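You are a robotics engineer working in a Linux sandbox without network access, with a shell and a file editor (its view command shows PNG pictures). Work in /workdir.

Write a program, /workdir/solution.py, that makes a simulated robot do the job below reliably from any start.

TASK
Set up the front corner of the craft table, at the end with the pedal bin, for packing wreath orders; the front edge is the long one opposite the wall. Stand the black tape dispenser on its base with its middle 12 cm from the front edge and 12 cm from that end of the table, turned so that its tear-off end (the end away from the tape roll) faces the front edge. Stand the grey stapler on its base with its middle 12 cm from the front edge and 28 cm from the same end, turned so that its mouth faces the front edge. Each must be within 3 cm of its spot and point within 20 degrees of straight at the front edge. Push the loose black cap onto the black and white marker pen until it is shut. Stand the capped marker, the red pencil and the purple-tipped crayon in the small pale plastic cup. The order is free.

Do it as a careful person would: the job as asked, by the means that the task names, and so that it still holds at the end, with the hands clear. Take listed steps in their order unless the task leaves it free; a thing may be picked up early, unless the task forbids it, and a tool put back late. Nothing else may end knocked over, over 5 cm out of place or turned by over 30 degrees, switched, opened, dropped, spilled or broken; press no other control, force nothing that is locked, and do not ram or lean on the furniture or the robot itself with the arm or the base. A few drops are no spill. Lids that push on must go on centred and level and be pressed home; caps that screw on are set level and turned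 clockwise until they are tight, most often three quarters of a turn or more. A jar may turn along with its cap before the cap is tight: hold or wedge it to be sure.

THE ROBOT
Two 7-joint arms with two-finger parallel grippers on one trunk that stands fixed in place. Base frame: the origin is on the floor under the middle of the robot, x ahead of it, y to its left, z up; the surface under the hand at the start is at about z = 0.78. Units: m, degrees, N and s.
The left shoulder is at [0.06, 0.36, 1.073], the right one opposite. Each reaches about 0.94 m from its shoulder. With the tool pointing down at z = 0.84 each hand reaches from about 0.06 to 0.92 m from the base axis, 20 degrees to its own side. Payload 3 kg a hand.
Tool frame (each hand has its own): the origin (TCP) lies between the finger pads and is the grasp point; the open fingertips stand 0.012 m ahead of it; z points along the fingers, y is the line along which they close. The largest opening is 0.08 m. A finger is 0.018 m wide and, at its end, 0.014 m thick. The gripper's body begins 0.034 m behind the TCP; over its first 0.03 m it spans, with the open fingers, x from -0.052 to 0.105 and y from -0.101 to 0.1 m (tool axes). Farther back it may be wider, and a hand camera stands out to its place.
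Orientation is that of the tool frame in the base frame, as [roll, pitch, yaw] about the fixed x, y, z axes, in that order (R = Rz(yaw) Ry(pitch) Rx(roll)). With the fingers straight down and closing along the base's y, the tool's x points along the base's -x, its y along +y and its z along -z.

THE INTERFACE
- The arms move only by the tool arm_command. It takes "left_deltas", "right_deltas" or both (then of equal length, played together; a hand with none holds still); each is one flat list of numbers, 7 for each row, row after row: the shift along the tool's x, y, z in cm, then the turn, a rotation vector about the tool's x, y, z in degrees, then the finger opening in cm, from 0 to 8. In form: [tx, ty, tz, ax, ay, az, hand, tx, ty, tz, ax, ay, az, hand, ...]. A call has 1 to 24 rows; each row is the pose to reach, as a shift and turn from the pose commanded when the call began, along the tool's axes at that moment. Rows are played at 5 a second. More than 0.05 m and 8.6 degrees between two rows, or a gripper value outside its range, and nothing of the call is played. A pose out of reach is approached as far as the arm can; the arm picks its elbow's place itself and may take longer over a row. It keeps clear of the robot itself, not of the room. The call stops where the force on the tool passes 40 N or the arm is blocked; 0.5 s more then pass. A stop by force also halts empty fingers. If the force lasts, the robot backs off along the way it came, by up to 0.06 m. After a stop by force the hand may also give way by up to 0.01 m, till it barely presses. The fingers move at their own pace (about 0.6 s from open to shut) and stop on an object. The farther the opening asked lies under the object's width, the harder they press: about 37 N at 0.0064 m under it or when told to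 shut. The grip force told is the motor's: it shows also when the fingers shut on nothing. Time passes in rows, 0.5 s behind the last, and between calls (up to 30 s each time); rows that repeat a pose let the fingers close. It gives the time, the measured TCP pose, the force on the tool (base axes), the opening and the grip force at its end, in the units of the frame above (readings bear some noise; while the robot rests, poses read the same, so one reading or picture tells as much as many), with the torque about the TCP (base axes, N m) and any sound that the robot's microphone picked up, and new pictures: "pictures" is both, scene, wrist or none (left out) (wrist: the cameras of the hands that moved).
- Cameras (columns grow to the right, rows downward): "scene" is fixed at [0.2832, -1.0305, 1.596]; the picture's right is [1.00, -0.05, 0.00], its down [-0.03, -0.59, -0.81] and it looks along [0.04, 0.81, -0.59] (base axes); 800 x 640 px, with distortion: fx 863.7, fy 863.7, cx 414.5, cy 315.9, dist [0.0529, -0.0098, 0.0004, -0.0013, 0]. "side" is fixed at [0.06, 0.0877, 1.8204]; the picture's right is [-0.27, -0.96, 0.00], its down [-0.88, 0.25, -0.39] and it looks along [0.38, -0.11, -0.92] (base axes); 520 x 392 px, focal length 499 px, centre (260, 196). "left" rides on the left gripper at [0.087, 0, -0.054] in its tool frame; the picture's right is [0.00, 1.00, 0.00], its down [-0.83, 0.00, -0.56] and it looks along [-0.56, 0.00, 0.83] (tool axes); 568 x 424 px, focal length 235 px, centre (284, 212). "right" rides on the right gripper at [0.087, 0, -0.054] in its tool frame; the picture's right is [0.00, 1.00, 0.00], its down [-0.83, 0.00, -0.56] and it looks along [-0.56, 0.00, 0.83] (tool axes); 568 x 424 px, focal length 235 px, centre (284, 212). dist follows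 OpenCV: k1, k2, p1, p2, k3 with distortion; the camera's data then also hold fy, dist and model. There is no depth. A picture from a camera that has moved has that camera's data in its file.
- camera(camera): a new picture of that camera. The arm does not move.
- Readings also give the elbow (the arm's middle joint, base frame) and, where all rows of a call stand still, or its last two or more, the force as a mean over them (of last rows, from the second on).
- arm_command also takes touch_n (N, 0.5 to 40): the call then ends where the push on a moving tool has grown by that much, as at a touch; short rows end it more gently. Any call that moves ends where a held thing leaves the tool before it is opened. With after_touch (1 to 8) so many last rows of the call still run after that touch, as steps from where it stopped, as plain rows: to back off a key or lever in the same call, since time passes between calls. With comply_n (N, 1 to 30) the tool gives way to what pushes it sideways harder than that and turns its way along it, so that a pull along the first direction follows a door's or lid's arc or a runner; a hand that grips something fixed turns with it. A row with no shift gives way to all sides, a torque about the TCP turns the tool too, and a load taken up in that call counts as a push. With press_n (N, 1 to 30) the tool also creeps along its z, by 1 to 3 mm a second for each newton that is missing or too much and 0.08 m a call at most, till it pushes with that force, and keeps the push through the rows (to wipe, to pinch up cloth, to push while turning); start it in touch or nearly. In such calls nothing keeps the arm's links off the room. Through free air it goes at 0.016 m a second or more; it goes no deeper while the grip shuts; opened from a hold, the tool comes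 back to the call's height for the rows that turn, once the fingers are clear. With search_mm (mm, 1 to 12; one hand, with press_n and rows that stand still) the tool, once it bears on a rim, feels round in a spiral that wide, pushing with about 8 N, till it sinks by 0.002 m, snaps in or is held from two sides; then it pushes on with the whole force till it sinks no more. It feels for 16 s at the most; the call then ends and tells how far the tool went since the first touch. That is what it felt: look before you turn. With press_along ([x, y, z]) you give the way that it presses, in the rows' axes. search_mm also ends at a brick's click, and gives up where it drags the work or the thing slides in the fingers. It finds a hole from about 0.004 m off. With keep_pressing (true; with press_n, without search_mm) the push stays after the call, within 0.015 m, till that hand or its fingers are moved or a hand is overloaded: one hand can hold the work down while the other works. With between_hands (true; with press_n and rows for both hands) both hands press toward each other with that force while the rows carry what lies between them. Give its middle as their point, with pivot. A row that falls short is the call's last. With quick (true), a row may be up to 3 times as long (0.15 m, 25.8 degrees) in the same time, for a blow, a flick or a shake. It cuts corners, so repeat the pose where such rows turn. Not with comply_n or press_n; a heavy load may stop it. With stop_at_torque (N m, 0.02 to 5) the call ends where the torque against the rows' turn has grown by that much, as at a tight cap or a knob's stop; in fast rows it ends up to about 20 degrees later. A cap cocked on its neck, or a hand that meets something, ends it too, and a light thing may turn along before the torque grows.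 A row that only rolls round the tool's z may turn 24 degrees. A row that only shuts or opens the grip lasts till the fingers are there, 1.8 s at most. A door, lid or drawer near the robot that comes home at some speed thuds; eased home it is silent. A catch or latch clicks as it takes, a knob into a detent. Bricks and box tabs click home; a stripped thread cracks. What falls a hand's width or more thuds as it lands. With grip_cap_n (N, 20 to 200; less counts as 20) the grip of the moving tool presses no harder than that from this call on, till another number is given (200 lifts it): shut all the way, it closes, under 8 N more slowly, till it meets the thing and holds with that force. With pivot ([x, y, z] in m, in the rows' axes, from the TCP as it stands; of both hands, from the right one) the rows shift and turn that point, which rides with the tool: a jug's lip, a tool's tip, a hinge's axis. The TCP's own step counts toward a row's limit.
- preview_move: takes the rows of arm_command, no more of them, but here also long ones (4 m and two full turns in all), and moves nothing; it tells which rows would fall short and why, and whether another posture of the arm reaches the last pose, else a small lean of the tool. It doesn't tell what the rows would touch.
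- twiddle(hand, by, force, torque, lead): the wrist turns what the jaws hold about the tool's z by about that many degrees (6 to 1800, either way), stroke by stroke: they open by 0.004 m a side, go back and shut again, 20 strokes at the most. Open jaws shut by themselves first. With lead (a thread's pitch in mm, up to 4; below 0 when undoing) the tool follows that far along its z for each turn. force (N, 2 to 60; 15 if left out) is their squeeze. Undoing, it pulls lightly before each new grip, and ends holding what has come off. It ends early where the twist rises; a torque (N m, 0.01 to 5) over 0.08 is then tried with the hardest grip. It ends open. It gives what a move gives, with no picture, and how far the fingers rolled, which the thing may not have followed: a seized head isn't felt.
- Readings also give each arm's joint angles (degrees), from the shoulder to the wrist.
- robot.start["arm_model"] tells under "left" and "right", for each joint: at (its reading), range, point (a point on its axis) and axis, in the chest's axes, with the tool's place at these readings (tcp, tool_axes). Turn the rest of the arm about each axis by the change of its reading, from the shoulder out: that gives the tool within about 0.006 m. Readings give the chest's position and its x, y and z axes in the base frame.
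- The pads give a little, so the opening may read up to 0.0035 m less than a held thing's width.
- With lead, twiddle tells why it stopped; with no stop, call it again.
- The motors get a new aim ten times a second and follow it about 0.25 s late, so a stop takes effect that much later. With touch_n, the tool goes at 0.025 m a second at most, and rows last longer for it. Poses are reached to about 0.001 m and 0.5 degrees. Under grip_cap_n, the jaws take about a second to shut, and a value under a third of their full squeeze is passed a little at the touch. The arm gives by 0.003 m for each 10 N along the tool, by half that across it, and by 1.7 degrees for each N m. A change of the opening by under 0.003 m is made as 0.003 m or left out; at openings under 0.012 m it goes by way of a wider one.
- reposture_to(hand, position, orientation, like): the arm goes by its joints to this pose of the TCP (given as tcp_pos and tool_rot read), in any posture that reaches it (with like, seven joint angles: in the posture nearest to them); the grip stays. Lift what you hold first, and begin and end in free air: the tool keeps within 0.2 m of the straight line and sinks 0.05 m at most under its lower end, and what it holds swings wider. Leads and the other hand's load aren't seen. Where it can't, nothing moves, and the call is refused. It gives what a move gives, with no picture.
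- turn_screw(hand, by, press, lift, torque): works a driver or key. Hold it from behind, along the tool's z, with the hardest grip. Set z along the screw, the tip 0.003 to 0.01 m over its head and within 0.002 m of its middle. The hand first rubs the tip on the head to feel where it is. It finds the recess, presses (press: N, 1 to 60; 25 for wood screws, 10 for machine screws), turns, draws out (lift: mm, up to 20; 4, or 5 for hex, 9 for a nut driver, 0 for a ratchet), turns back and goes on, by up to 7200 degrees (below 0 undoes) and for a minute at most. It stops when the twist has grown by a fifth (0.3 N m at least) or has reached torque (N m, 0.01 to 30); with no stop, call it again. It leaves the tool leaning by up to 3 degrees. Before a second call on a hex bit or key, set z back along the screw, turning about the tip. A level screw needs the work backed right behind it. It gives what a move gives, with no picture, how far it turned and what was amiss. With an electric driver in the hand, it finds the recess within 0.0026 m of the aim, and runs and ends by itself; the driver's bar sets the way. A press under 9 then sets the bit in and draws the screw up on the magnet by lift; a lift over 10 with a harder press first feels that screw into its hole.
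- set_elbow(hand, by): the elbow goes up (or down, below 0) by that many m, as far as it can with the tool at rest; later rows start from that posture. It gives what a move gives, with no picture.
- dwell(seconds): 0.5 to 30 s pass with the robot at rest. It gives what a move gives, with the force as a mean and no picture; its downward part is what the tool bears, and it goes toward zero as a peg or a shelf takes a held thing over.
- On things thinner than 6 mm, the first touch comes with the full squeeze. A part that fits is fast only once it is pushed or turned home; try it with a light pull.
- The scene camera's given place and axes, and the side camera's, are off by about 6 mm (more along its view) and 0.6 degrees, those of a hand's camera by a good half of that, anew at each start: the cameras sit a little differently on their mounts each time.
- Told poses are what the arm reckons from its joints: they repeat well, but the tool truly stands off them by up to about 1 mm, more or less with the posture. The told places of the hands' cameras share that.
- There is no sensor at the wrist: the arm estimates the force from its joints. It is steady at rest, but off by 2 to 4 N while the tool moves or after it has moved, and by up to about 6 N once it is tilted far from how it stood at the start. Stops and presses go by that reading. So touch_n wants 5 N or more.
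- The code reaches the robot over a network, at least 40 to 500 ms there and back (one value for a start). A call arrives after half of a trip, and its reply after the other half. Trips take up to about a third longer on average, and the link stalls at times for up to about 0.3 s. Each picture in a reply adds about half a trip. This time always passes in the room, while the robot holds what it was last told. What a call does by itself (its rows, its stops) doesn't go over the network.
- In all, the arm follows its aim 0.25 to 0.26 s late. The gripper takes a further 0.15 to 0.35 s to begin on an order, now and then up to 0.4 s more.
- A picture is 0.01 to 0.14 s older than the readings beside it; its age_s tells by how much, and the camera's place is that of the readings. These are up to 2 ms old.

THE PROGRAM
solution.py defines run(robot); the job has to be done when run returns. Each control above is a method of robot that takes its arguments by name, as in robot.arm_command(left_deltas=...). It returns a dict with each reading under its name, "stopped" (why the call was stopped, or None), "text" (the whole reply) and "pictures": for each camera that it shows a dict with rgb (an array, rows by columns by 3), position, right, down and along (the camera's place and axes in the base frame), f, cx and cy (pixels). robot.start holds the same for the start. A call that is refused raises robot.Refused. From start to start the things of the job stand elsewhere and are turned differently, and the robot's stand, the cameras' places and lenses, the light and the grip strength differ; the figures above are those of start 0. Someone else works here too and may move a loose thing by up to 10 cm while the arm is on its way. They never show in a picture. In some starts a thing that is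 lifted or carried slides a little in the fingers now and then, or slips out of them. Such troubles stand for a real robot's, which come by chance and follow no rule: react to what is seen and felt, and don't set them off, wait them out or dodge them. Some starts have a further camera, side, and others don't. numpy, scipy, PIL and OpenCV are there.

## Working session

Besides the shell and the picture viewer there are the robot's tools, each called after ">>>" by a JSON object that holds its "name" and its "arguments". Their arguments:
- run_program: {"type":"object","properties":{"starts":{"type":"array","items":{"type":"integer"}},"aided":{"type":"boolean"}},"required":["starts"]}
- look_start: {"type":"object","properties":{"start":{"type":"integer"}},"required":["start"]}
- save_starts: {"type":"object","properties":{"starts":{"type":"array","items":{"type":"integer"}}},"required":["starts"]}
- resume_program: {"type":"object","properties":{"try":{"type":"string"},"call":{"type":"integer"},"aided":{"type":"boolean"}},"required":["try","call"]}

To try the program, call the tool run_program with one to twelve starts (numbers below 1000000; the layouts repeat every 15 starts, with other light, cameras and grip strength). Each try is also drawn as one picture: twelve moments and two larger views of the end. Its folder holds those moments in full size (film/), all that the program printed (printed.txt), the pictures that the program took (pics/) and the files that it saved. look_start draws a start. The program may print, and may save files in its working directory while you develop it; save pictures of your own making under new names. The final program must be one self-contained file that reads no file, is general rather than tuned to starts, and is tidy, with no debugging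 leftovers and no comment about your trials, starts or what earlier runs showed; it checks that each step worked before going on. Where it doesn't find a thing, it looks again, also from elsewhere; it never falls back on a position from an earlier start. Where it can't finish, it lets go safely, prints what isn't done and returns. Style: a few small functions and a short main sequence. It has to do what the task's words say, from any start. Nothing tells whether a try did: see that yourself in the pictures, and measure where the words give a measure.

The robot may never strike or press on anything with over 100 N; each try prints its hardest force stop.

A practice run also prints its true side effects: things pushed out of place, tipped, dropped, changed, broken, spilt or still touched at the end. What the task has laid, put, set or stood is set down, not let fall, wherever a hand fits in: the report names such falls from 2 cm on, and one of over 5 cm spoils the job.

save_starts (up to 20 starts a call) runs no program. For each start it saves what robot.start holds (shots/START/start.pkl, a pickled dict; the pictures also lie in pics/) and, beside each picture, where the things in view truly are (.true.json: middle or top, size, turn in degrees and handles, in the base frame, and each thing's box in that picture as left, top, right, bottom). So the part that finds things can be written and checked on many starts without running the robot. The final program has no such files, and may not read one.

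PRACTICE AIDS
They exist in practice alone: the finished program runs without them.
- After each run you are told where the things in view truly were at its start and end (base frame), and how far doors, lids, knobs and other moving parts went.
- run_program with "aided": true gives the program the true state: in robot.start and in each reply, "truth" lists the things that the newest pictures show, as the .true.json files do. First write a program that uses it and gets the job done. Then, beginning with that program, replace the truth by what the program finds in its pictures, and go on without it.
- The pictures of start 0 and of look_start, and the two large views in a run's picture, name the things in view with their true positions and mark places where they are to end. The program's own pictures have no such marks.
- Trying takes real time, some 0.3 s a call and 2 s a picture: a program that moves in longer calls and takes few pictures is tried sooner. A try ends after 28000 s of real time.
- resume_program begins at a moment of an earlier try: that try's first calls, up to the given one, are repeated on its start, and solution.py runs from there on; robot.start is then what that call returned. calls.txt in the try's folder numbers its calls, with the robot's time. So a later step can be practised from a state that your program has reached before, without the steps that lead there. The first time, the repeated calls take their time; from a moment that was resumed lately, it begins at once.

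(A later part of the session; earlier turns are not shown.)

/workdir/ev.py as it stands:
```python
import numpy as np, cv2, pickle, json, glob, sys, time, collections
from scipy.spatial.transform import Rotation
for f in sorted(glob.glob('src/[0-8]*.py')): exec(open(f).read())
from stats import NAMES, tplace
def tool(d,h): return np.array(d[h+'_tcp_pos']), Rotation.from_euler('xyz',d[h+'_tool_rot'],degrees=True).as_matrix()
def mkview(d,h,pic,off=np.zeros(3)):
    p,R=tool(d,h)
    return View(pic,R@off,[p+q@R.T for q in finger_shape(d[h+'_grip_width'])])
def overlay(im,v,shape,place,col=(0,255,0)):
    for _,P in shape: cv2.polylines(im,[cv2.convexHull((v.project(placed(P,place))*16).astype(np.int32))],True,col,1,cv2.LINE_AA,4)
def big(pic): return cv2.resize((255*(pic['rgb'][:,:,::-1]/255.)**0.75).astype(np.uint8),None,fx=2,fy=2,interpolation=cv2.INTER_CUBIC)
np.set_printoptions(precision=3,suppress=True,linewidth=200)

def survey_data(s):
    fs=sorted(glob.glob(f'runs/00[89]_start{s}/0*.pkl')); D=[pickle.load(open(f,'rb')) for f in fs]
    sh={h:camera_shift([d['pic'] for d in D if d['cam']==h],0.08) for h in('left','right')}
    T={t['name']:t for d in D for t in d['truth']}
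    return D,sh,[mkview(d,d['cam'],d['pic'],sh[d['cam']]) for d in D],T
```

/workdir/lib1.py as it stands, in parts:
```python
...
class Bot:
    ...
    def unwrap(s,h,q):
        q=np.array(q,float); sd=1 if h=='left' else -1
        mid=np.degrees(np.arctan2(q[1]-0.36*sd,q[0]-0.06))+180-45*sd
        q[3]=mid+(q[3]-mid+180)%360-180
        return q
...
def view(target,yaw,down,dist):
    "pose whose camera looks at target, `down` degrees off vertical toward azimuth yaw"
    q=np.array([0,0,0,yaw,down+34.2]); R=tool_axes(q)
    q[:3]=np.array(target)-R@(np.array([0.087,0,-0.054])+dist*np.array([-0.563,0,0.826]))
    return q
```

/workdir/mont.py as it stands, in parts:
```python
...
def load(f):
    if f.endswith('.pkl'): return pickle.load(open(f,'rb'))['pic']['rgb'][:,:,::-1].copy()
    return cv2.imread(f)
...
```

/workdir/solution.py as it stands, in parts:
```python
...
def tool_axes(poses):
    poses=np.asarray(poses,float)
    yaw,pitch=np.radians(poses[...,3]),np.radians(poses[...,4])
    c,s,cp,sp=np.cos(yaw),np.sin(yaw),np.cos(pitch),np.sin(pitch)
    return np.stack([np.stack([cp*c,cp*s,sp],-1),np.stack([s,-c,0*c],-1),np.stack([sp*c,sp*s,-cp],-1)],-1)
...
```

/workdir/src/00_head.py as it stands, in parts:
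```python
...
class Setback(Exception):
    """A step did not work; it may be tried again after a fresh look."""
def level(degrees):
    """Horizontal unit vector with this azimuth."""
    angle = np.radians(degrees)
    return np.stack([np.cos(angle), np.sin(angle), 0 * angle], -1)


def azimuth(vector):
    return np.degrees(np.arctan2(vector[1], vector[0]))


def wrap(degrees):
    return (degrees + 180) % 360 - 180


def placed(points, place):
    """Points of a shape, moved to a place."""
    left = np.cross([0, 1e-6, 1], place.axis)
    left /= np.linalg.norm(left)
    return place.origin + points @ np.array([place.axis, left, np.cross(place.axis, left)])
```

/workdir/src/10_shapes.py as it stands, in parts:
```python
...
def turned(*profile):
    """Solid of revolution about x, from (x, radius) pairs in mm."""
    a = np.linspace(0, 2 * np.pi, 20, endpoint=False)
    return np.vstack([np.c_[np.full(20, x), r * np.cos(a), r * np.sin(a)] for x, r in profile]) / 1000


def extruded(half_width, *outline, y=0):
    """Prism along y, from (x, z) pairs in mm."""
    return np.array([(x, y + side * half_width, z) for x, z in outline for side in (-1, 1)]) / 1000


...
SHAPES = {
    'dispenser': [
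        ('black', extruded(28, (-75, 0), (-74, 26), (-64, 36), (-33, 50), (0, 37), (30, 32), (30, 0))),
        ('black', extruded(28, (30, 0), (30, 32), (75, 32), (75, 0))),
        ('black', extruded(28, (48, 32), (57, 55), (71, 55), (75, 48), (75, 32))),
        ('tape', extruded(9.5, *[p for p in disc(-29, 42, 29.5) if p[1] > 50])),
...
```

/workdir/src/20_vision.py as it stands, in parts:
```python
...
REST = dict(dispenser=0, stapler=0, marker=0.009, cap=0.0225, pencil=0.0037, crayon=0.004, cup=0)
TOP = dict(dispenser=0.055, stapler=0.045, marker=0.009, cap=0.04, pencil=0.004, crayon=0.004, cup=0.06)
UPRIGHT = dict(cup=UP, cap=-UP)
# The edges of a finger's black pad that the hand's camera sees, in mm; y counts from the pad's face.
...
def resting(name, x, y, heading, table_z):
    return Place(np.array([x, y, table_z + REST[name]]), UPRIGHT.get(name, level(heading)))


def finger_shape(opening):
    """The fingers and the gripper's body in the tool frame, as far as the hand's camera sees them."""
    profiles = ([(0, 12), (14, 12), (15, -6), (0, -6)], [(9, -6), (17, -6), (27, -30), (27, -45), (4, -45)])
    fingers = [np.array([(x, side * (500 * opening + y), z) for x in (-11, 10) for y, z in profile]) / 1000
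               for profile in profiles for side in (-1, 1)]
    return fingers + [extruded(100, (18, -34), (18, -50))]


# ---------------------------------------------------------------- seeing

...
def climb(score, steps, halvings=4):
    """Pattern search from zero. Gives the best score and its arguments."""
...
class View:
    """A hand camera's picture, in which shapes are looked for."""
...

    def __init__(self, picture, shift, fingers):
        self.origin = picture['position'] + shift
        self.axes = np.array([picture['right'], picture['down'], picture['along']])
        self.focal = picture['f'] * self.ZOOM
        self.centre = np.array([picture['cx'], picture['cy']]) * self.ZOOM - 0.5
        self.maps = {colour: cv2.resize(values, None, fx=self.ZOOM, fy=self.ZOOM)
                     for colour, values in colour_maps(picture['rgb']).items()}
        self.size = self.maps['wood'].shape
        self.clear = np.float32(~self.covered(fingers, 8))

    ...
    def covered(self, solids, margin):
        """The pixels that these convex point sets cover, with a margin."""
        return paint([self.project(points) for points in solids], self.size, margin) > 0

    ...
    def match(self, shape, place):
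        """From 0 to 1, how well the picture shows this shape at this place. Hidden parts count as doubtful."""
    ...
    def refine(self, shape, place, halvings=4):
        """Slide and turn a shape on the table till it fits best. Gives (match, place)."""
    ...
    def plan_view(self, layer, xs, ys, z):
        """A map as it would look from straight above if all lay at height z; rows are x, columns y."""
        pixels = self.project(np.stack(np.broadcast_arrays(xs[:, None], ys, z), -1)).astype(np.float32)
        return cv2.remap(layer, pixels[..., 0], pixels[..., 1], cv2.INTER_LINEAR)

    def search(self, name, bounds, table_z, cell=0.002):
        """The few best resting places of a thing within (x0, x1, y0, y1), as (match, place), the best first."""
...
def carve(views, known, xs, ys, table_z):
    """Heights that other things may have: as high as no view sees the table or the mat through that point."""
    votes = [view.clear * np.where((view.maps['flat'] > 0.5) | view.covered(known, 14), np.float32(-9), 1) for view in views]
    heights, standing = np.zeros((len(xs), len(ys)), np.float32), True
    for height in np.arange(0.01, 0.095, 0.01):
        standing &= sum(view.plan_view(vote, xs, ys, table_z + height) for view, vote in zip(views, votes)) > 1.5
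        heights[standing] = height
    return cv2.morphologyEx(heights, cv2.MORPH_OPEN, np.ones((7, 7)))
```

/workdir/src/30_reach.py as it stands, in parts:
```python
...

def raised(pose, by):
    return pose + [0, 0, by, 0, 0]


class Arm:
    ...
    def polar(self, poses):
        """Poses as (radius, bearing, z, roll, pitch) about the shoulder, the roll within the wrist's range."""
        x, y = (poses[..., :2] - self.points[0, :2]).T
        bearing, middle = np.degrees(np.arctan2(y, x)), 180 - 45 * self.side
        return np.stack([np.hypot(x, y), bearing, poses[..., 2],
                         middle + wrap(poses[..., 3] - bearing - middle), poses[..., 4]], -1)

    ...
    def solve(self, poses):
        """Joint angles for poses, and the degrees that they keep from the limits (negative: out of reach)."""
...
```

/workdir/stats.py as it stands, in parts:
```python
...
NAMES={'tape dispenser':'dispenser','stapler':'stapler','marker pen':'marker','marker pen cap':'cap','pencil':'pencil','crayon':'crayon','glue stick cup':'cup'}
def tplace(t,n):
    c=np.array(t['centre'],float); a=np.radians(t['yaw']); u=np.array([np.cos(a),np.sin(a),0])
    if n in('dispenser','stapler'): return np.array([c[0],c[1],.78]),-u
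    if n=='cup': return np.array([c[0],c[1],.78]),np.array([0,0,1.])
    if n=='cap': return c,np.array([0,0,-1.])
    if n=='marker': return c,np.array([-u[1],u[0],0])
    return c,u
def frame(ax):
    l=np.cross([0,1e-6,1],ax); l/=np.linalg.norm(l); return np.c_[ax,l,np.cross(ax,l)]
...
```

View /workdir/v/a.png

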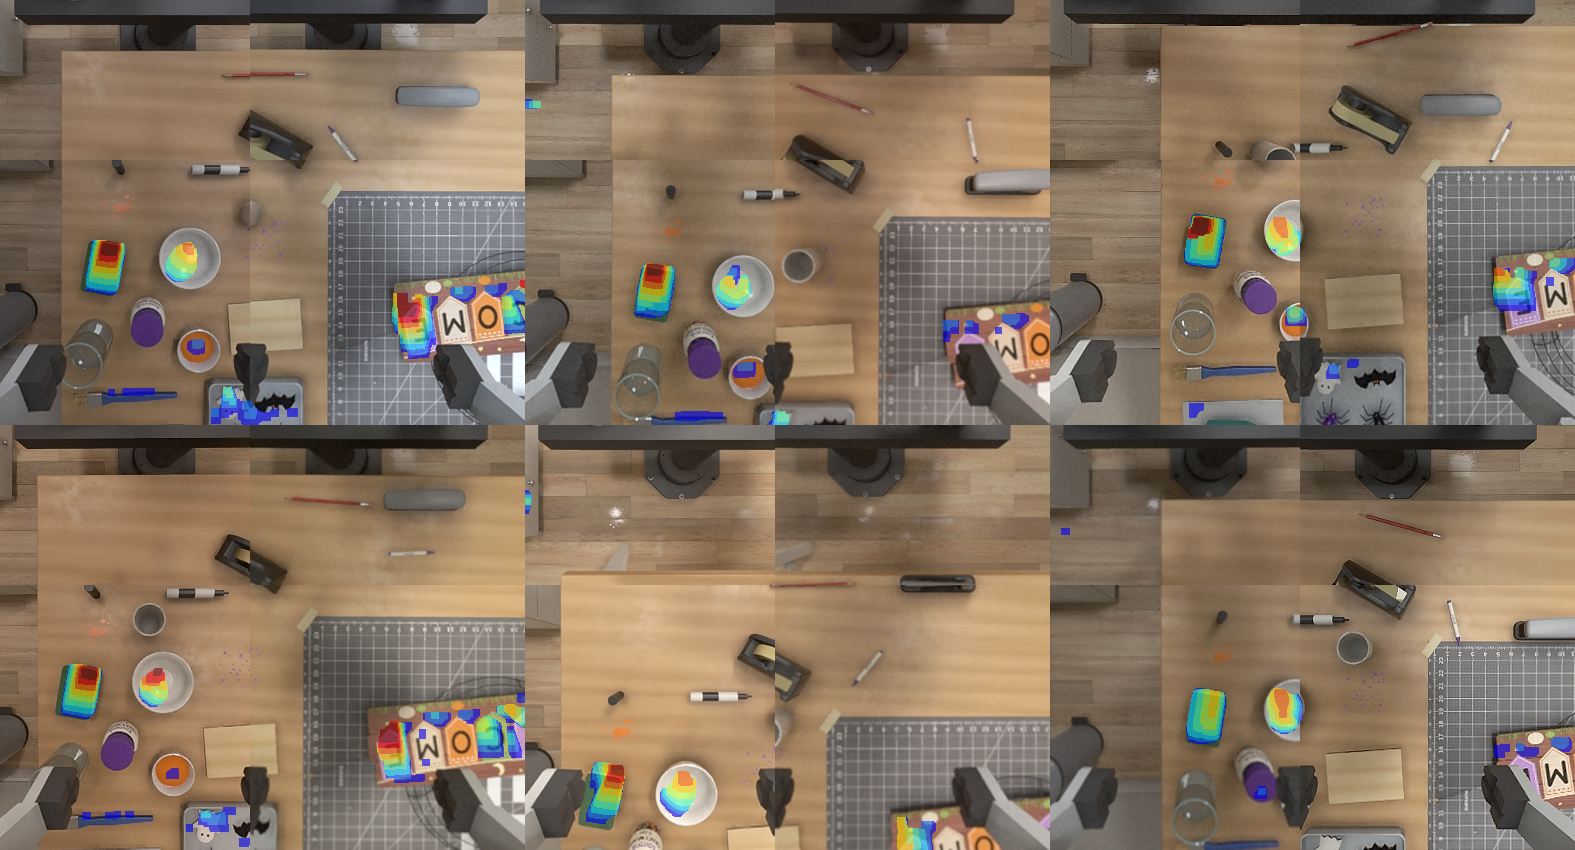

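```bash
cd /workdir; python3 - <<'E'
p='/workdir/src/20_vision.py'; s=open(p).read()
s=s.replace('''    heights, standing = np.zeros((len(xs), len(ys)), np.float32), True
    for height in np.arange(0.01, 0.095, 0.01):
        standing &= sum(view.plan_view(vote, xs, ys, table_z + height) for view, vote in zip(views, votes)) > 1.5
        heights[standing] = height
''','''    heights = np.zeros((len(xs), len(ys)), np.float32)
    for height in np.arange(0.01, 0.095, 0.01):
        heights[sum(view.plan_view(vote, xs, ys, table_z + height) for view, vote in zip(views, votes)) > 1.5] = height
''')
open(p,'w').write(s)
E
cat runs/007_start0/printed.txt | cut -c1-150 | grep -v "^ " | head -20; grep -n "joint" -r runs/004_start0/printed.txt | head -3
cat > e9.py <<'E'
exec(open('ev.py').read())
np.set_printoptions(precision=0)
for f in ('runs/004_start0/07_A.pkl','runs/007_start0/06_down_crayon.pkl','runs/007_start0/01_over_cup.pkl'):
    d=pickle.load(open(f,'rb')); print(f,d['left_joint angles'],d['right_joint angles'])
st=pickle.load(open('shots/0/start.pkl','rb'))
A=Arm(st,'left')
rolls=np.arange(-100,361,20); print('roll',rolls)
for cup in((0.578,0),(0.55,0.216),(0.747,-0.042)):
  b=azimuth(np.array(cup)-[.06,.36])
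  for pitch in(20,45,70):
    out=[]
    for r in rolls:
        def polar(poses,r=r):
            q=Arm.polar(A,poses); q[...,3]=r; return q
        A.polar=polar; out.append(A.solve(np.array([[*cup,0.87,b+r,pitch]]))[1][0])
    print(cup,pitch,np.array(out).astype(int))
E
python3 e9.py
```

```text
grip left 0.0398 0.1
STOP right stopped in row 9 (right hand): the force on the tool changed by as much as was asked; the commanded pose now lies on the row's line, as far
off right [-0.0005 -0.0011  0.0057 -0.2    -0.1   ] [ 5.78e-01 -2.70e-02  9.04e-01  2.70e+02 -1.50e+01]
[-0.0005     -0.00106138 -0.00433628 -0.2        -0.1       ]
grip right 0.0348 0.0
[-2.92365623e-04  6.75098389e-05 -5.72930512e-04 -8.26351651e-02
grip left 0.0066 36.4
[50.7, 28.7, -32.8, 117.2, 102.2, 73.1, 42.3]
[ 2.27727716e-04  1.33389722e-04  4.39351049e-04  3.59730752e+02
grip left 0.0198 0.0
[ 0.0006     -0.0016      0.          0.20034907 -0.2000003 ]
grip left 0.0066 37.2
[54.6, 21.5, -36.6, 124.5, 108.2, 81.4, 40.1]
[ 2.15055027e-04  7.78440706e-04  6.71807699e-05  3.60014308e+02
grip left 0.0196 0.0
20:left_joint angles: [64.9, 4.1, -28.2, 139.9, 82.9, 36.1, 56.9]
29:right_joint angles: [113.9, -55.8, -90.6, 148.0, -38.9, 19.6, -39.6]
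31:right joints allow a turn about the tool's z of: [230.0, -190.0]
runs/004_start0/07_A.pkl [65.6, 3.8, -27.9, 139.2, 82.6, 36.0, 57.7] [103.3, -59.6, -82.4, 150.3, -38.2, 26.9, -40.3]
runs/007_start0/06_down_crayon.pkl [48.2, 38.4, -30.3, 114.3, 107.3, 76.0, 37.0] [54.4, -47.4, -49.8, 140.6, -35.0, 77.2, 4.5]
runs/007_start0/01_over_cup.pkl [72.1, -38.5, -51.8, 144.5, -32.4, 65.6, -138.1] [142.0, -40.6, -104.0, 114.5, -35.3, 50.2, -36.7]
roll [-100  -80  -60  -40  -20    0   20   40   60   80  100  120  140  160  180  200  220  240  260  280  300  320  340  360]
(0.578, 0) 20 [-99 -99   0  17  30  45  47  55  65  69  67  63  58  54  53  54  58  63  60  46  33  19   5 -99]
(0.578, 0) 45 [-99 -99 -99  22   6   3  11  59  70  66  59  45  29  14   4  14  29  45  59  66  65  60  44  22]
(0.578, 0) 70 [-99 -99 -99  17 -99 -99 -99  48  65  58  48  22 -99 -99 -99 -99 -99  22  48  58  65  46  17 -99]
(0.55, 0.216) 20 [-99 -99   7  25  36  34  39  49  58  67  75  81  79  78  77  78  79  79  66  53  39  25  10 -99]
(0.55, 0.216) 45 [-99 -99 -99   9 -99 -99 -99  59  74  81  76  71  66  62  60  62  66  71  76  78  74  59  28  11]
(0.55, 0.216) 70 [-99 -99 -99 -99 -99 -99 -99  45  71  71  64  57  48  36  31  36  48  57  64  71  70  45  15 -99]
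(0.747, -0.042) 20 [-99 -99 -99   3  21  38  43  38  31  18 -99 -99 -99 -99 -99 -99 -99 -99 -99  18  21   7 -99 -99]
(0.747, -0.042) 45 [-99 -99 -99   2  36  25  33  47  38  17 -99 -99 -99 -99 -99 -99 -99 -99 -99  17  37  38  28   5]
(0.747, -0.042) 70 [-99 -99 -99 -99 -99 -99   5  47  38   7 -99 -99 -99 -99 -99 -99 -99 -99 -99   7  38  48  27 -99]
```

```bash
cd /workdir; python3 - <<'E'
p='/workdir/src/30_reach.py'; s=open(p).read()
s=s.replace("""        bearing, middle = np.degrees(np.arctan2(y, x)), 180 - 45 * self.side
""","""        bearing = np.degrees(np.arctan2(y, x))
        middle = 180 - self.side * np.maximum(45 - abs(poses[..., 4]), 0)
""")
s=s.replace('''def raised(pose, by):
    return pose + [0, 0, by, 0, 0]
''','''def shifted(pose, by):
    return pose + [*by, 0, 0]


def steps_along(way):
    """Poses along a way that lie no farther apart than the arm's rows may."""
    way = np.array(way)
    way[:, 3] = np.unwrap(way[:, 3], period=360)
    strides = np.diff(way, axis=0)
    lengths = np.maximum(np.linalg.norm(strides[:, :3], axis=1) / 0.035, np.linalg.norm(strides[:, 3:], axis=1) / 7)
    gone = np.cumsum([0, *lengths + 1e-9])
    at = np.linspace(0, gone[-1], int(np.ceil(gone[-1])) + 1)[1:]
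    return np.stack([np.interp(at, gone, values) for values in way.T], 1)
''')
open(p,'w').write(s)

p='/workdir/src/10_shapes.py'; s=open(p).read()
s+='''SHAPES['capped marker'] = SHAPES['marker'][2:] + [('black', turned((30.5, 9), (75.5, 9)))]
PENS = ('capped marker', 'crayon', 'pencil')
WIDTH = {name: 2 * max(points[:, 1].max() for _, points in shape) for name, shape in SHAPES.items()}
ENDS = {name: (min(points[:, 0].min() for _, points in shape), max(points[:, 0].max() for _, points in shape))
        for name, shape in SHAPES.items()}
# The gripper's body, its camera and the wrist, in the tool frame.
BODY = [extruded(102, (x, z), (x + 11, z)) for x, z in ((-22, -34), (0, -34), (11, -34), (-33, -60), (22, -60), (-33, -100), (22, -100))]
BODY += [extruded(20, (-52, -39), (-52, -80), (-30, -39)), extruded(28, (70, -38), (105, -38), (105, -78), (30, -50))]
BODY += [turned((-220, 50), (-100, 47))[:, ::-1]]


def fingers(opening):
    """The two fingers in the tool frame."""
    profiles = ([(0, 12), (14, 12), (15, -6), (0, -6)], [(9, -6), (17, -6), (27, -30), (27, -45), (4, -45)])
    return [np.array([(x, side * (500 * opening + y), z) for x in (-9, 9) for y, z in profile]) / 1000
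            for profile in profiles for side in (-1, 1)]


def filled(solids, spacing):
    """Points all over some convex point sets, about this far apart."""
    points = np.vstack([np.linspace(*solid[np.array(np.triu_indices(len(solid)))], 50).reshape(-1, 3) for solid in solids])
    return points[np.unique(np.rint(points / spacing) @ [1, 1e3, 1e6], return_index=True)[1]]


CLOUDS = {name: filled([points for _, points in shape], 0.003) for name, shape in SHAPES.items()}
'''
open(p,'w').write(s)

p='/workdir/src/20_vision.py'; s=open(p).read()
a=s.index('def finger_shape'); b=s.index('# ---------------------------------------------------------------- seeing')
s=s[:a]+s[b:]
s=s.replace("UPRIGHT = dict(","REST['capped marker'] = TOP['capped marker'] = REST['marker']\nUPRIGHT = dict(")
s=s.replace("def __init__(self, picture, shift, fingers):","def __init__(self, picture, shift, screens):").replace("self.covered(fingers, 8)","self.covered(screens, 10)")
open(p,'w').write(s)
p='/workdir/ev.py'; s=open(p).read()
s=s.replace("finger_shape(d[h+'_grip_width'])","fingers(d[h+'_grip_width'])+[extruded(100,(18,-34),(18,-50))]")
open(p,'w').write(s)
E
cat > e10.py <<'E'
exec(open('ev.py').read())
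print({k:len(v) for k,v in CLOUDS.items()},WIDTH,ENDS,len(filled(BODY,0.012)),len(filled(fingers(.03),0.005)))
S=collections.defaultdict(list); t0=time.time()
for s in range(15):
    D,sh,V,T=survey_data(s); tc=np.array(T['craft table right corner']['top'])-[.13,.22,0]
    for tn,n in list(NAMES.items())+[('marker pen','capped marker')]:
        tp=Place(*tplace(T[tn],n.split()[-1])); C=[]
        for v in V:
            C+=[f for f in v.search(n,(max(tc[0],v.origin[0]-.22),v.origin[0]+.25,max(tc[1],v.origin[1]-.42),v.origin[1]+.42),.78) if f[0]>0.45]
        sc=[np.sort([v.match(SHAPES[n],p) for v in V])[::-1] for _,p in C]
        ok=[np.linalg.norm(p.origin-tp.origin)<0.025 for _,p in C]
        g=[(x[:2].mean(),x[0],p) for x,(_,p),o in zip(sc,C,ok) if o and p.axis@tp.axis>0.95]
        f=[x[:2].mean() for x,(_,p),o in zip(sc,C,ok) if o and p.axis@tp.axis<0]
        b=[(x[:2].mean(),x[0],p) for x,(_,p),o in zip(sc,C,ok) if not o]
        G=max(g,key=lambda e:e[0],default=(0,0,tp)); Bd=max(b,key=lambda e:e[0],default=(0,0,tp))
        S[n,'true2'].append(G[0]); S[n,'true1'].append(G[1]); S[n,'flip'].append(G[0]-max(f,default=0)); S[n,'false2'].append(Bd[0])
        e=(G[2].origin-tp.origin)*1000; u=level(azimuth(tp.axis)) if n not in UPRIGHT else level(0)
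        S[n,'along'].append(e@u); S[n,'across'].append(e@np.cross(UP,u))
        if Bd[0]>0.55: print(s,n,'false',round(Bd[0],2),Bd[2].origin-tc, 'true',round(G[0],2))
for k in sorted(S): print(k,np.percentile(S[k],[0,10,50,90,100]).round(2))
print((time.time()-t0)/15)
E
python3 e10.py
```

```text
{'dispenser': 3519, 'stapler': 4408, 'marker': 1413, 'cap': 633, 'pencil': 490, 'crayon': 262, 'cup': 4116, 'capped marker': 1832} {'dispenser': np.float64(0.056), 'stapler': np.float64(0.037), 'marker': np.float64(0.018), 'cap': np.float64(0.018), 'pencil': np.float64(0.0074), 'crayon': np.float64(0.008), 'cup': np.float64(0.055600000000000004), 'capped marker': np.float64(0.018)} {'dispenser': (np.float64(-0.075), np.float64(0.075)), 'stapler': (np.float64(-0.073), np.float64(0.073)), 'marker': (np.float64(-0.06), np.float64(0.061)), 'cap': (np.float64(-0.0225), np.float64(0.0225)), 'pencil': (np.float64(-0.086), np.float64(0.086)), 'crayon': (np.float64(-0.046), np.float64(0.046)), 'cup': (np.float64(0.0), np.float64(0.06)), 'capped marker': (np.float64(-0.06), np.float64(0.0755))} 1009 466
0 cap false 0.73 [0.233 0.472 0.022] true 0.85
1 dispenser false 0.6 [0.17  0.404 0.   ] true 0.81
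1 cap false 0.7 [0.137 0.393 0.022] true 0.86
2 cap false 0.71 [0.15  0.444 0.022] true 0.81
3 cap false 0.73 [0.132 0.382 0.022] true 0.84
4 cap false 0.67 [0.398 0.115 0.022] true 0.84
5 marker false 0.6 [0.242 0.279 0.009] true 0.8
5 cap false 0.67 [0.397 0.118 0.022] true 0.84
5 capped marker false 0.62 [0.24  0.278 0.009] true 0.7
6 dispenser false 0.62 [0.197 0.462 0.   ] true 0.87
6 marker false 0.59 [0.238 0.263 0.009] true 0.79
6 cap false 0.75 [0.232 0.472 0.022] true 0.85
6 capped marker false 0.56 [0.238 0.263 0.009] true 0.71
7 dispenser false 0.65 [0.201 0.454 0.   ] true 0.8
7 cap false 0.72 [0.163 0.425 0.022] true 0.84
7 pencil false 0.56 [0.082 0.442 0.004] true 0.76
8 dispenser false 0.62 [0.169 0.407 0.   ] true 0.81
8 cap false 0.72 [0.135 0.391 0.022] true 0.85
9 cap false 0.72 [0.142 0.448 0.022] true 0.86
10 dispenser false 0.65 [0.193 0.452 0.   ] true 0.85
10 cap false 0.74 [0.235 0.472 0.022] true 0.87
10 cup false 0.55 [0.293 0.542 0.   ] true 0.82
11 cap false 0.73 [0.166 0.433 0.022] true 0.87
12 cap false 0.75 [0.2   0.505 0.022] true 0.86
13 dispenser false 0.64 [0.164 0.409 0.   ] true 0.83
13 cap false 0.68 [0.191 0.497 0.022] true 0.86
14 cap false 0.66 [0.151 0.458 0.022] true 0.85
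14 cup false 0.55 [ 0.501 -0.021  0.   ] true 0.84
('cap', 'across') [-3.   -0.8   0.    1.4   1.75]
('cap', 'along') [-3.   -2.   -1.    0.93  2.  ]
('cap', 'false2') [0.66 0.67 0.72 0.74 0.75]
('cap', 'flip') [0.81 0.84 0.85 0.87 0.87]
('cap', 'true1') [0.83 0.84 0.86 0.88 0.89]
('cap', 'true2') [0.81 0.84 0.85 0.87 0.87]
('capped marker', 'across') [-3.   -1.75  0.25  2.9   5.5 ]
('capped marker', 'along') [-7.29 -4.35 -0.92  1.42  2.  ]
('capped marker', 'false2') [0.45 0.46 0.48 0.54 0.62]
('capped marker', 'flip') [0.14 0.15 0.21 0.21 0.21]
('capped marker', 'true1') [0.64 0.67 0.72 0.73 0.73]
('capped marker', 'true2') [0.63 0.66 0.71 0.72 0.73]
('crayon', 'across') [-2.17 -1.05  0.45  2.38  3.16]
('crayon', 'along') [-2.93 -2.08  0.32  0.89  1.61]
('crayon', 'false2') [0.41 0.42 0.47 0.52 0.54]
('crayon', 'flip') [0.07 0.07 0.08 0.09 0.1 ]
('crayon', 'true1') [0.73 0.75 0.78 0.8  0.82]
('crayon', 'true2') [0.71 0.73 0.77 0.79 0.8 ]
('cup', 'across') [-4.4  -2.07 -0.49  2.35  3.  ]
('cup', 'along') [-4.   -3.09  0.47  2.95  4.  ]
('cup', 'false2') [0.5  0.52 0.53 0.55 0.55]
('cup', 'flip') [0.76 0.78 0.82 0.84 0.85]
('cup', 'true1') [0.79 0.79 0.83 0.85 0.86]
('cup', 'true2') [0.76 0.78 0.82 0.84 0.85]
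('dispenser', 'across') [-2.38 -1.68 -0.21  2.6   4.04]
('dispenser', 'along') [-1.98 -1.94 -0.21  0.97  2.57]
('dispenser', 'false2') [0.   0.   0.5  0.64 0.65]
('dispenser', 'flip') [0.04 0.05 0.07 0.09 0.11]
('dispenser', 'true1') [0.82 0.82 0.84 0.86 0.87]
('dispenser', 'true2') [0.79 0.79 0.82 0.86 0.87]
('marker', 'across') [-3.25 -1.15  0.75  3.27  5.  ]
('marker', 'along') [-8.29 -5.35 -2.89 -0.58  0.  ]
('marker', 'false2') [0.51 0.51 0.52 0.57 0.6 ]
('marker', 'flip') [0.23 0.25 0.29 0.31 0.33]
('marker', 'true1') [0.76 0.79 0.81 0.83 0.83]
('marker', 'true2') [0.76 0.78 0.8  0.81 0.83]
('pencil', 'across') [-3.4  -2.54  0.    2.07  4.05]
('pencil', 'along') [-2.64  0.05  1.9   4.24  5.7 ]
('pencil', 'false2') [0.   0.15 0.46 0.54 0.56]
('pencil', 'flip') [0.13 0.15 0.25 0.44 0.64]
('pencil', 'true1') [0.71 0.72 0.76 0.79 0.8 ]
('pencil', 'true2') [0.52 0.58 0.75 0.79 0.79]
('stapler', 'across') [-1.75 -0.96  0.25  1.4   1.5 ]
('stapler', 'along') [-2.91 -1.95 -0.18  0.52  3.7 ]
('stapler', 'false2') [0.43 0.45 0.49 0.5  0.51]
('stapler', 'flip') [0.01 0.01 0.02 0.04 0.04]
('stapler', 'true1') [0.68 0.69 0.75 0.82 0.83]
('stapler', 'true2') [0.57 0.68 0.73 0.81 0.81]
25.85919631322225
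```

```bash
cd /workdir; cat > src/40_table.py <<'E'


# ---------------------------------------------------------------- the table

CELL = 0.002
XS, YS = np.arange(0, 1.2, CELL), np.arange(-0.9, 0.9, CELL)
SPOTS = dict(dispenser=(0.12, 0.12), stapler=(0.12, 0.28))      # from the front edge, from the bin's end
CUP_FLOOR, CUP_RIM = (0.003, 0.0205), (0.06, 0.025)             # height and inner radius


def cells(points):
    return tuple(np.rint((points[..., k] - axis[0]) / CELL).astype(int).clip(0, len(axis) - 1)
                 for k, axis in enumerate((XS, YS)))


def in_cup(name, cup, foot, rim, end):
    """A pen on its end (0 or 1) in the cup; foot and rim tell where it is at these levels, 1 being at the wall."""
    low, high = (cup.origin + [*(np.array(at) / max(1, np.hypot(*at)) * (radius - WIDTH[name] / 2)), height]
                 for at, (height, radius) in ((foot, CUP_FLOOR), (rim, CUP_RIM)))
    axis = (high - low) / np.linalg.norm(high - low) * (-1) ** end
    return Place(low - ENDS[name][end] * axis, axis)


def over_rim(name, cup, place):
    """What stands out of the cup of a pen's shape."""
    cut, sign = (cup.origin[2] + CUP_RIM[0] - place.origin[2]) / place.axis[2], np.sign(place.axis[2])
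    return [(colour, np.c_[sign * np.maximum(sign * points[:, 0], sign * cut), points[:, 1:]])
            for colour, points in SHAPES[name] if (sign * (points[:, 0] - cut)).max() > 0.003]


class Table:
    """What is known of the table and of the things on it."""

    def __init__(self):
        self.z, self.corner, self.places, self.shut = 0.78, None, {}, False
        self.clutter = np.zeros((len(XS), len(YS)), np.float32)

    def spot(self, inward, along):
        return placed(np.array([inward, along, 0]), self.corner)

    def pens_in_cup(self):
        return [name for name in PENS if name in self.places and abs(self.places[name].axis[2]) > 0.5]

    def solids(self, without=()):
        return [placed(points, place) for name, place in self.places.items() if name not in without
                for _, points in SHAPES[name]]

    def clears(self, points, margin, without=(), floor=-0.003):
        """Whether all points (along the last axis but one) keep a margin from the things and stay over the floor."""
        heights = self.clutter.copy()
        for name in set(self.places) - set(without):
            cloud = placed(CLOUDS[name], self.places[name])
            np.maximum.at(heights, cells(cloud), cloud[:, 2] - self.z)
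        size = 2 * round(margin / CELL) + 1
        heights = cv2.dilate(heights, cv2.getStructuringElement(cv2.MORPH_ELLIPSE, (size, size)))[cells(points)]
        return (points[..., 2] - self.z > np.where(heights > 0, heights + margin, floor)).all(-1)

    def search(self, name, views, near=None):
        """The best (match, place) of a thing that rests on the table, anywhere or within 13 cm of a place."""
        found = []
        for view in views:
            middle, reach = (near.origin[:2], 0.13) if near else (view.origin[:2], np.array([0.25, 0.42]))
            low, high = np.maximum(middle - reach, self.corner.origin[:2] - 0.02), middle + reach
            if (high - low).min() > 0.01:
                found += view.search(name, np.transpose([low, high]), self.z)
        feet = np.reshape([place.origin for _, place in found], (-1, 1, 3)) * [1, 1, 0] + self.z * UP
        found = [(match + 0.04 * bool(near and near.axis @ place.axis > 0 and name == 'stapler'), place)
                 for (match, place), free in zip(found, self.clears(feet, 0.008, [name])) if free]
        return max(found, key=lambda entry: entry[0], default=(0, None))

    def find(self, name, views):
        """Look for a thing where it was, then round there. Tells whether it was seen."""
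        before = self.places[name]
        match, place = max((view.refine(SHAPES[name], before) for view in views), key=lambda entry: entry[0])
        if match < SURE:
            match, place = max((match, place), self.search(name, views, before), key=lambda entry: entry[0])
        if match >= LIKELY:
            if name == 'cup':
                for pen in self.pens_in_cup():
                    self.places[pen] = self.places[pen]._replace(origin=self.places[pen].origin + place.origin - before.origin)
            self.places[name] = place
        return match >= LIKELY

    def find_in_cup(self, name, views):
        """Look for a pen in the cup. Tells whether it was seen there."""
        cup = self.places['cup']

        def match(at, end):
            place = in_cup(name, cup, at[:2], at[2:], end)
            return np.mean([view.match(over_rim(name, cup, place), place) for view in views])
        guesses = [(np.r_[level(rim + turn)[:2], level(rim)[:2]], end)
                   for rim, turn, end in product(range(0, 360, 20), range(0, 360, 60), (0, 1))]
        guess, end = max(guesses, key=lambda entry: match(*entry))
        best, by = climb(lambda by: match(guess + by, end), [0.3, 0.3, 0.15, 0.15], 2)
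        if best >= LIKELY_IN_CUP:
            self.places[name] = in_cup(name, cup, *np.split(guess + by, 2), end)
        return best >= LIKELY_IN_CUP

    def take_stock(self, views):
        """Find the things in views of the whole table."""
        for name in [name for name in self.places if name not in self.pens_in_cup()]:
            if not self.find(name, views):
                del self.places[name]
        wanted = ['dispenser', 'stapler', 'cup', 'pencil', 'crayon']
        for name in wanted + (['capped marker'] if self.shut else ['marker', 'cap']):
            if name not in self.places:
                match, place = self.search(name, views)
                if match >= LIKELY:
                    self.places[name] = place
        self.clutter = carve(views, self.solids(), XS, YS, self.z)

    def goal(self, name):
        return Place(self.spot(*SPOTS[name]), -self.corner.axis)

    def is_done(self, name):
        if name in SPOTS and name in self.places:
            place, goal = self.places[name], self.goal(name)
            return np.linalg.norm(place.origin - goal.origin) < 0.018 and place.axis @ goal.axis > np.cos(np.radians(12))
        return name in self.pens_in_cup()

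    def free_places(self, name, headings):
        """Places in the table's front part with room for a thing."""
        places = [resting(name, *self.spot(inward, along)[:2], heading, self.z) for inward, along, heading
                  in product(np.arange(0.1, 0.3, 0.04), np.arange(0.2, 0.8, 0.05), headings)]
        free = self.clears(np.array([placed(CLOUDS[name][::5], place) for place in places]), 0.03, [name])
        return [place for place, room in zip(places, free) if room]
E
cat > src/50_hand.py <<'E'


# ---------------------------------------------------------------- the hands

Load = namedtuple('Load', 'name place points')      # a held thing, in the tool frame
BODY_POINTS = filled(BODY, 0.012)


class Hand(Arm):
    """An arm with its gripper and camera."""

    def __init__(self, robot, name, readings, table):
        super().__init__(robot.start, name)
        self.robot, self.name, self.readings, self.table = robot, name, readings, table
        self.opening, self.load, self.camera_shift, self.other = 0.08, None, np.zeros(3), None

    def read(self, key):
        return np.array(self.readings[f'{self.name}_{key}'])

    def frame(self):
        return self.read('tcp_pos'), Rotation.from_euler('xyz', self.read('tool_rot'), degrees=True).as_matrix()

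    def pose(self):
        tcp, axes = self.frame()
        return np.array([*tcp, azimuth(axes[:, 1]) + 90, np.degrees(np.arctan2(axes[2, 0], -axes[2, 2]))])

    def picture(self):
        return self.robot.camera(camera=self.name)['pictures'][self.name]

    def view(self, picture, frame):
        tcp, axes = frame
        screens = fingers(self.read('grip_width')) + [extruded(100, (18, -34), (18, -50))]
        screens += [self.load.points] if self.load else []
        return View(picture, axes @ self.camera_shift, [tcp + points @ axes.T for points in screens])

    def look(self):
        return self.view(self.picture(), self.frame())

    def rows(self, poses):
        tcp, axes = self.frame()
        turns = Rotation.from_matrix(axes.T @ tool_axes(poses)).as_rotvec(degrees=True)
        rows = np.c_[100 * (poses[:, :3] - tcp) @ axes, turns, np.full(len(poses), 100 * self.opening)]
        return {self.name + '_deltas': rows.ravel().tolist()}

    def play(self, poses, **options):
        """One call of the arm. Tells whether it was stopped."""
        self.readings.update(self.robot.arm_command(**self.rows(poses), **options))
        for hand in (self, self.other):
            if hand.load and hand.read('grip_width') < 0.55 * WIDTH[hand.load.name]:
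                name, hand.load = hand.load.name, None
                raise Setback(f'the {name} slipped out of the fingers')
        return bool(self.readings['stopped'])

    def follow(self, steps):
        steps = np.vstack([steps, steps[-1:]])
        for first in range(0, len(steps), 24):
            if self.play(steps[first:first + 24]):
                raise Setback(f'the {self.name} hand was stopped on its way')

    def move(self, *poses):
        """Straight from pose to pose."""
        self.follow(np.vstack([steps_along(ends) for ends in zip([self.pose(), *poses], poses)]))

    def feel(self, pose, force=6):
        """Slowly toward a pose, until something is touched. Gives the distance that was left."""
        for _ in range(3):
            way = pose - self.pose()
            way[3] = wrap(way[3])
            steps = np.linspace(pose - way, pose, 2 + int(np.linalg.norm(way[:3]) / 0.003))[1:]
            if self.play(steps[:24], touch_n=force) or len(steps) <= 24:
                break
        return np.linalg.norm(pose[:3] - self.pose()[:3])

    def grip(self, opening):
        self.opening = opening
        if opening:
            self.load = None
        self.readings.update(self.robot.arm_command(**{self.name + '_deltas': [0] * 6 + [100 * opening]}))
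        return self.read('grip_width')

    def take(self, name, place):
        """Note that the fingers hold a thing that was at this place; they have drawn it between them."""
        tcp, axes = self.frame()
        axis = place.axis @ axes * [1, 0, 1]
        place = Place(tcp + axes @ ((place.origin - tcp) @ axes * [1, 0, 1]), axes @ axis / np.linalg.norm(axis))
        self.load = Load(name, Place((place.origin - tcp) @ axes, place.axis @ axes), (placed(CLOUDS[name][::3], place) - tcp) @ axes)
        self.table.places.pop(name, None)

    def points_at(self, poses, opening, with_load=False):
        """Points all over the hand at each pose."""
        points = [BODY_POINTS, filled(fingers(opening), 0.006)] + ([self.load.points] if with_load and self.load else [])
        return np.float32(poses[:, None, :3]) + np.float32(np.vstack(points)) @ np.float32(tool_axes(poses).transpose(0, 2, 1))

    def rate(self, plans, opening):
        """How good each row of poses is, by the room round the hand and in its joints; -inf if it won't do."""
        poses, back = np.unique(np.reshape(plans, (-1, 5)).round(3), axis=0, return_inverse=True)
        points = self.points_at(poses, opening)
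        room = sum(self.table.clears(points, margin) * 1 for margin in (0.002, 0.007, 0.016))
        coarse, near = np.unique(np.round(poses * [50, 50, 50, 1, 1]) / [50, 50, 50, 1, 1], axis=0, return_inverse=True)
        ease = self.solve(coarse)[1][near.ravel()]
        room, ease = (values[back.ravel()].reshape(len(plans), -1).min(1) for values in (room, ease))
        return np.where((room > 0) & (ease > 2), room + np.minimum(ease, 30) / 10, -np.inf)

    def can_follow(self, steps):
        picks = np.unique(np.linspace(0, len(steps) - 1, 24).astype(int))
        return 'every row is in reach' in self.robot.preview_move(**self.rows(steps[picks]))['text']

    def routes(self, goal):
        """Ways to a pose that clear the things on the table: the lowest one, and two higher ones."""
        start = self.pose()
        heights = min(start[2], goal[2]) + np.arange(0, 0.4, 0.015)

        def sweep(height):
            return self.sweep(*(shifted(end, max(0, height - end[2]) * UP) for end in (start, goal)))
        lowest = next((height for height in heights if self.table.clears(
            self.points_at(sweep(height), max(self.opening, self.read('grip_width')), True), 0.012, floor=0.012).all()), heights[-1])
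        for way in (sweep(lowest + more) for more in (0, 0.06, 0.14)):
            yield np.vstack([steps_along(part) for part in ([start, way[0]], way, [way[-1], goal])])

    def travel(self, goal, *then):
        """Go to a pose, if the arm can follow a clear way there and on through further poses. Tells whether it went."""
        for steps in self.routes(goal):
            if self.can_follow(np.vstack([steps, *map(steps_along, zip([goal, *then], then))])):
                self.follow(steps)
                return True
        return False

    def unwind(self, goal):
        """High over the table, bring the arm into the easiest posture for a pose."""
        for pose in (self.pose(), goal):
            pose = shifted(pose, max(0, self.table.z + 0.3 - pose[2]) * UP)
            ...
E
python3 - <<'E'
import pickle
d=pickle.load(open('/workdir/runs/007_start0/06_down_crayon.pkl','rb')); print([k for k in d]); print(d['text'][:900])
E
grep -n "reposture\|preview" /workdir/runs/00[2-4]*/solution.py | head; grep -n "STOP" /workdir/runs/00[3-7]*/printed.txt | cut -c1-330 | head -4; grep -n "search\|felt\|went" /workdir/runs/004_start0/printed.txt | cut -c1-400 | head
```

```text
['stopped', 'text', 'clock', 'left_tcp_pos', 'left_tool_rot', 'left_force', 'left_wrist_torque', 'left_grip_width', 'left_finger_force', 'left_joint angles', 'left_elbow', 'right_tcp_pos', 'right_tool_rot', 'right_force', 'right_wrist_torque', 'right_grip_width', 'right_finger_force', 'right_joint angles', 'right_elbow', "left joints allow a turn about the tool's z of", 'chest position', 'chest axes', 'truth', 'pic', 'cam']
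clock: 220.9
left_tcp_pos: [0.5941, 0.0035, 0.8678]
left_tool_rot: [179.5, -69.8, -89.8]
left_force: [-3.0, 2.2, 0.0]
left_wrist_torque: [-0.01, -0.01, 0.02]
left_grip_width: 0.0066
left_finger_force: 36.8
left_joint angles: [48.2, 38.4, -30.3, 114.3, 107.3, 76.0, 37.0]
left_elbow: [0.2591, 0.2, 1.276]
right_tcp_pos: [0.4499, -0.4006, 1.0992]
right_tool_rot: [179.7, -0.1, -160.0]
right_force: [0.5, 1.2, 0.5]
right_wrist_torque: [-0.03, 0.23, -0.14]
right_grip_width: 0.0348
right_finger_force: 0.0
right_joint angles: [54.4, -47.4, -49.8, 140.6, -35.0, 77.2, 4.5]
right_elbow: [-0.0031, -0.556, 1.326]
left joints allow a turn about the tool's z of: [250.0, -80.0]
chest position: [0.0, 0.0003, 1.0731]
chest axes: [[1.0, 0.0, 0.0], [0.0, 1.0, -0.0001], [0.0, 0.0001, 1.0]]
/workdir/runs/002_start0/solution.py:36:    r=robot.preview_move(left_deltas=[0,0,10,0,0,0,8, -20,0,10,0,0,0,8, -60,0,10,0,0,0,8]); print(r, time.time()-t)
/workdir/runs/002_start0/solution.py:37:    r=robot.preview_move(left_deltas=[0,0,0,0,0,90,8, 0,0,0,0,0,170,8, 0,0,0,0,0,260,8]); print(r['text'])
/workdir/runs/002_start0/solution.py:38:    r=robot.preview_move(left_deltas=[0,0,0,0,0,-90,8, 0,0,0,0,0,-170,8, 0,0,0,0,0,-260,8]); print(r['text'])
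/workdir/runs/002_start0/solution.py:39:    r=robot.preview_move(left_deltas=[0,-45,0,0,0,0,8]); print(r['text'])
/workdir/runs/002_start0/solution.py:40:    r=robot.preview_move(left_deltas=[0,0,5,0,0,0,8]); print(r)
/workdir/runs/003_start0/printed.txt:4:STOP right stopped in row 2 (right hand): the force on the tool changed by as much as was asked; the commanded pose now lies on the row's line, as far along as t
/workdir/runs/003_start0/printed.txt:13:STOP left stopped in row 1 (left hand): the force on the tool changed by as much as was asked; the commanded pose now lies on the row's line, as far along as th
/workdir/runs/004_start0/printed.txt:9:STOP right stopped in row 11 (right hand): the force on the tool changed by as much as was asked; the commanded pose now lies on the row's line, as far along as 
/workdir/runs/005_start0/printed.txt:3:STOP right stopped in row 7 (right hand): the force on the tool changed by as much as was asked; the commanded pose now lies on the row's line, as far along as t
32:the right tool went since the first touch: [0.0017, 0.0071, -0.0068]
```

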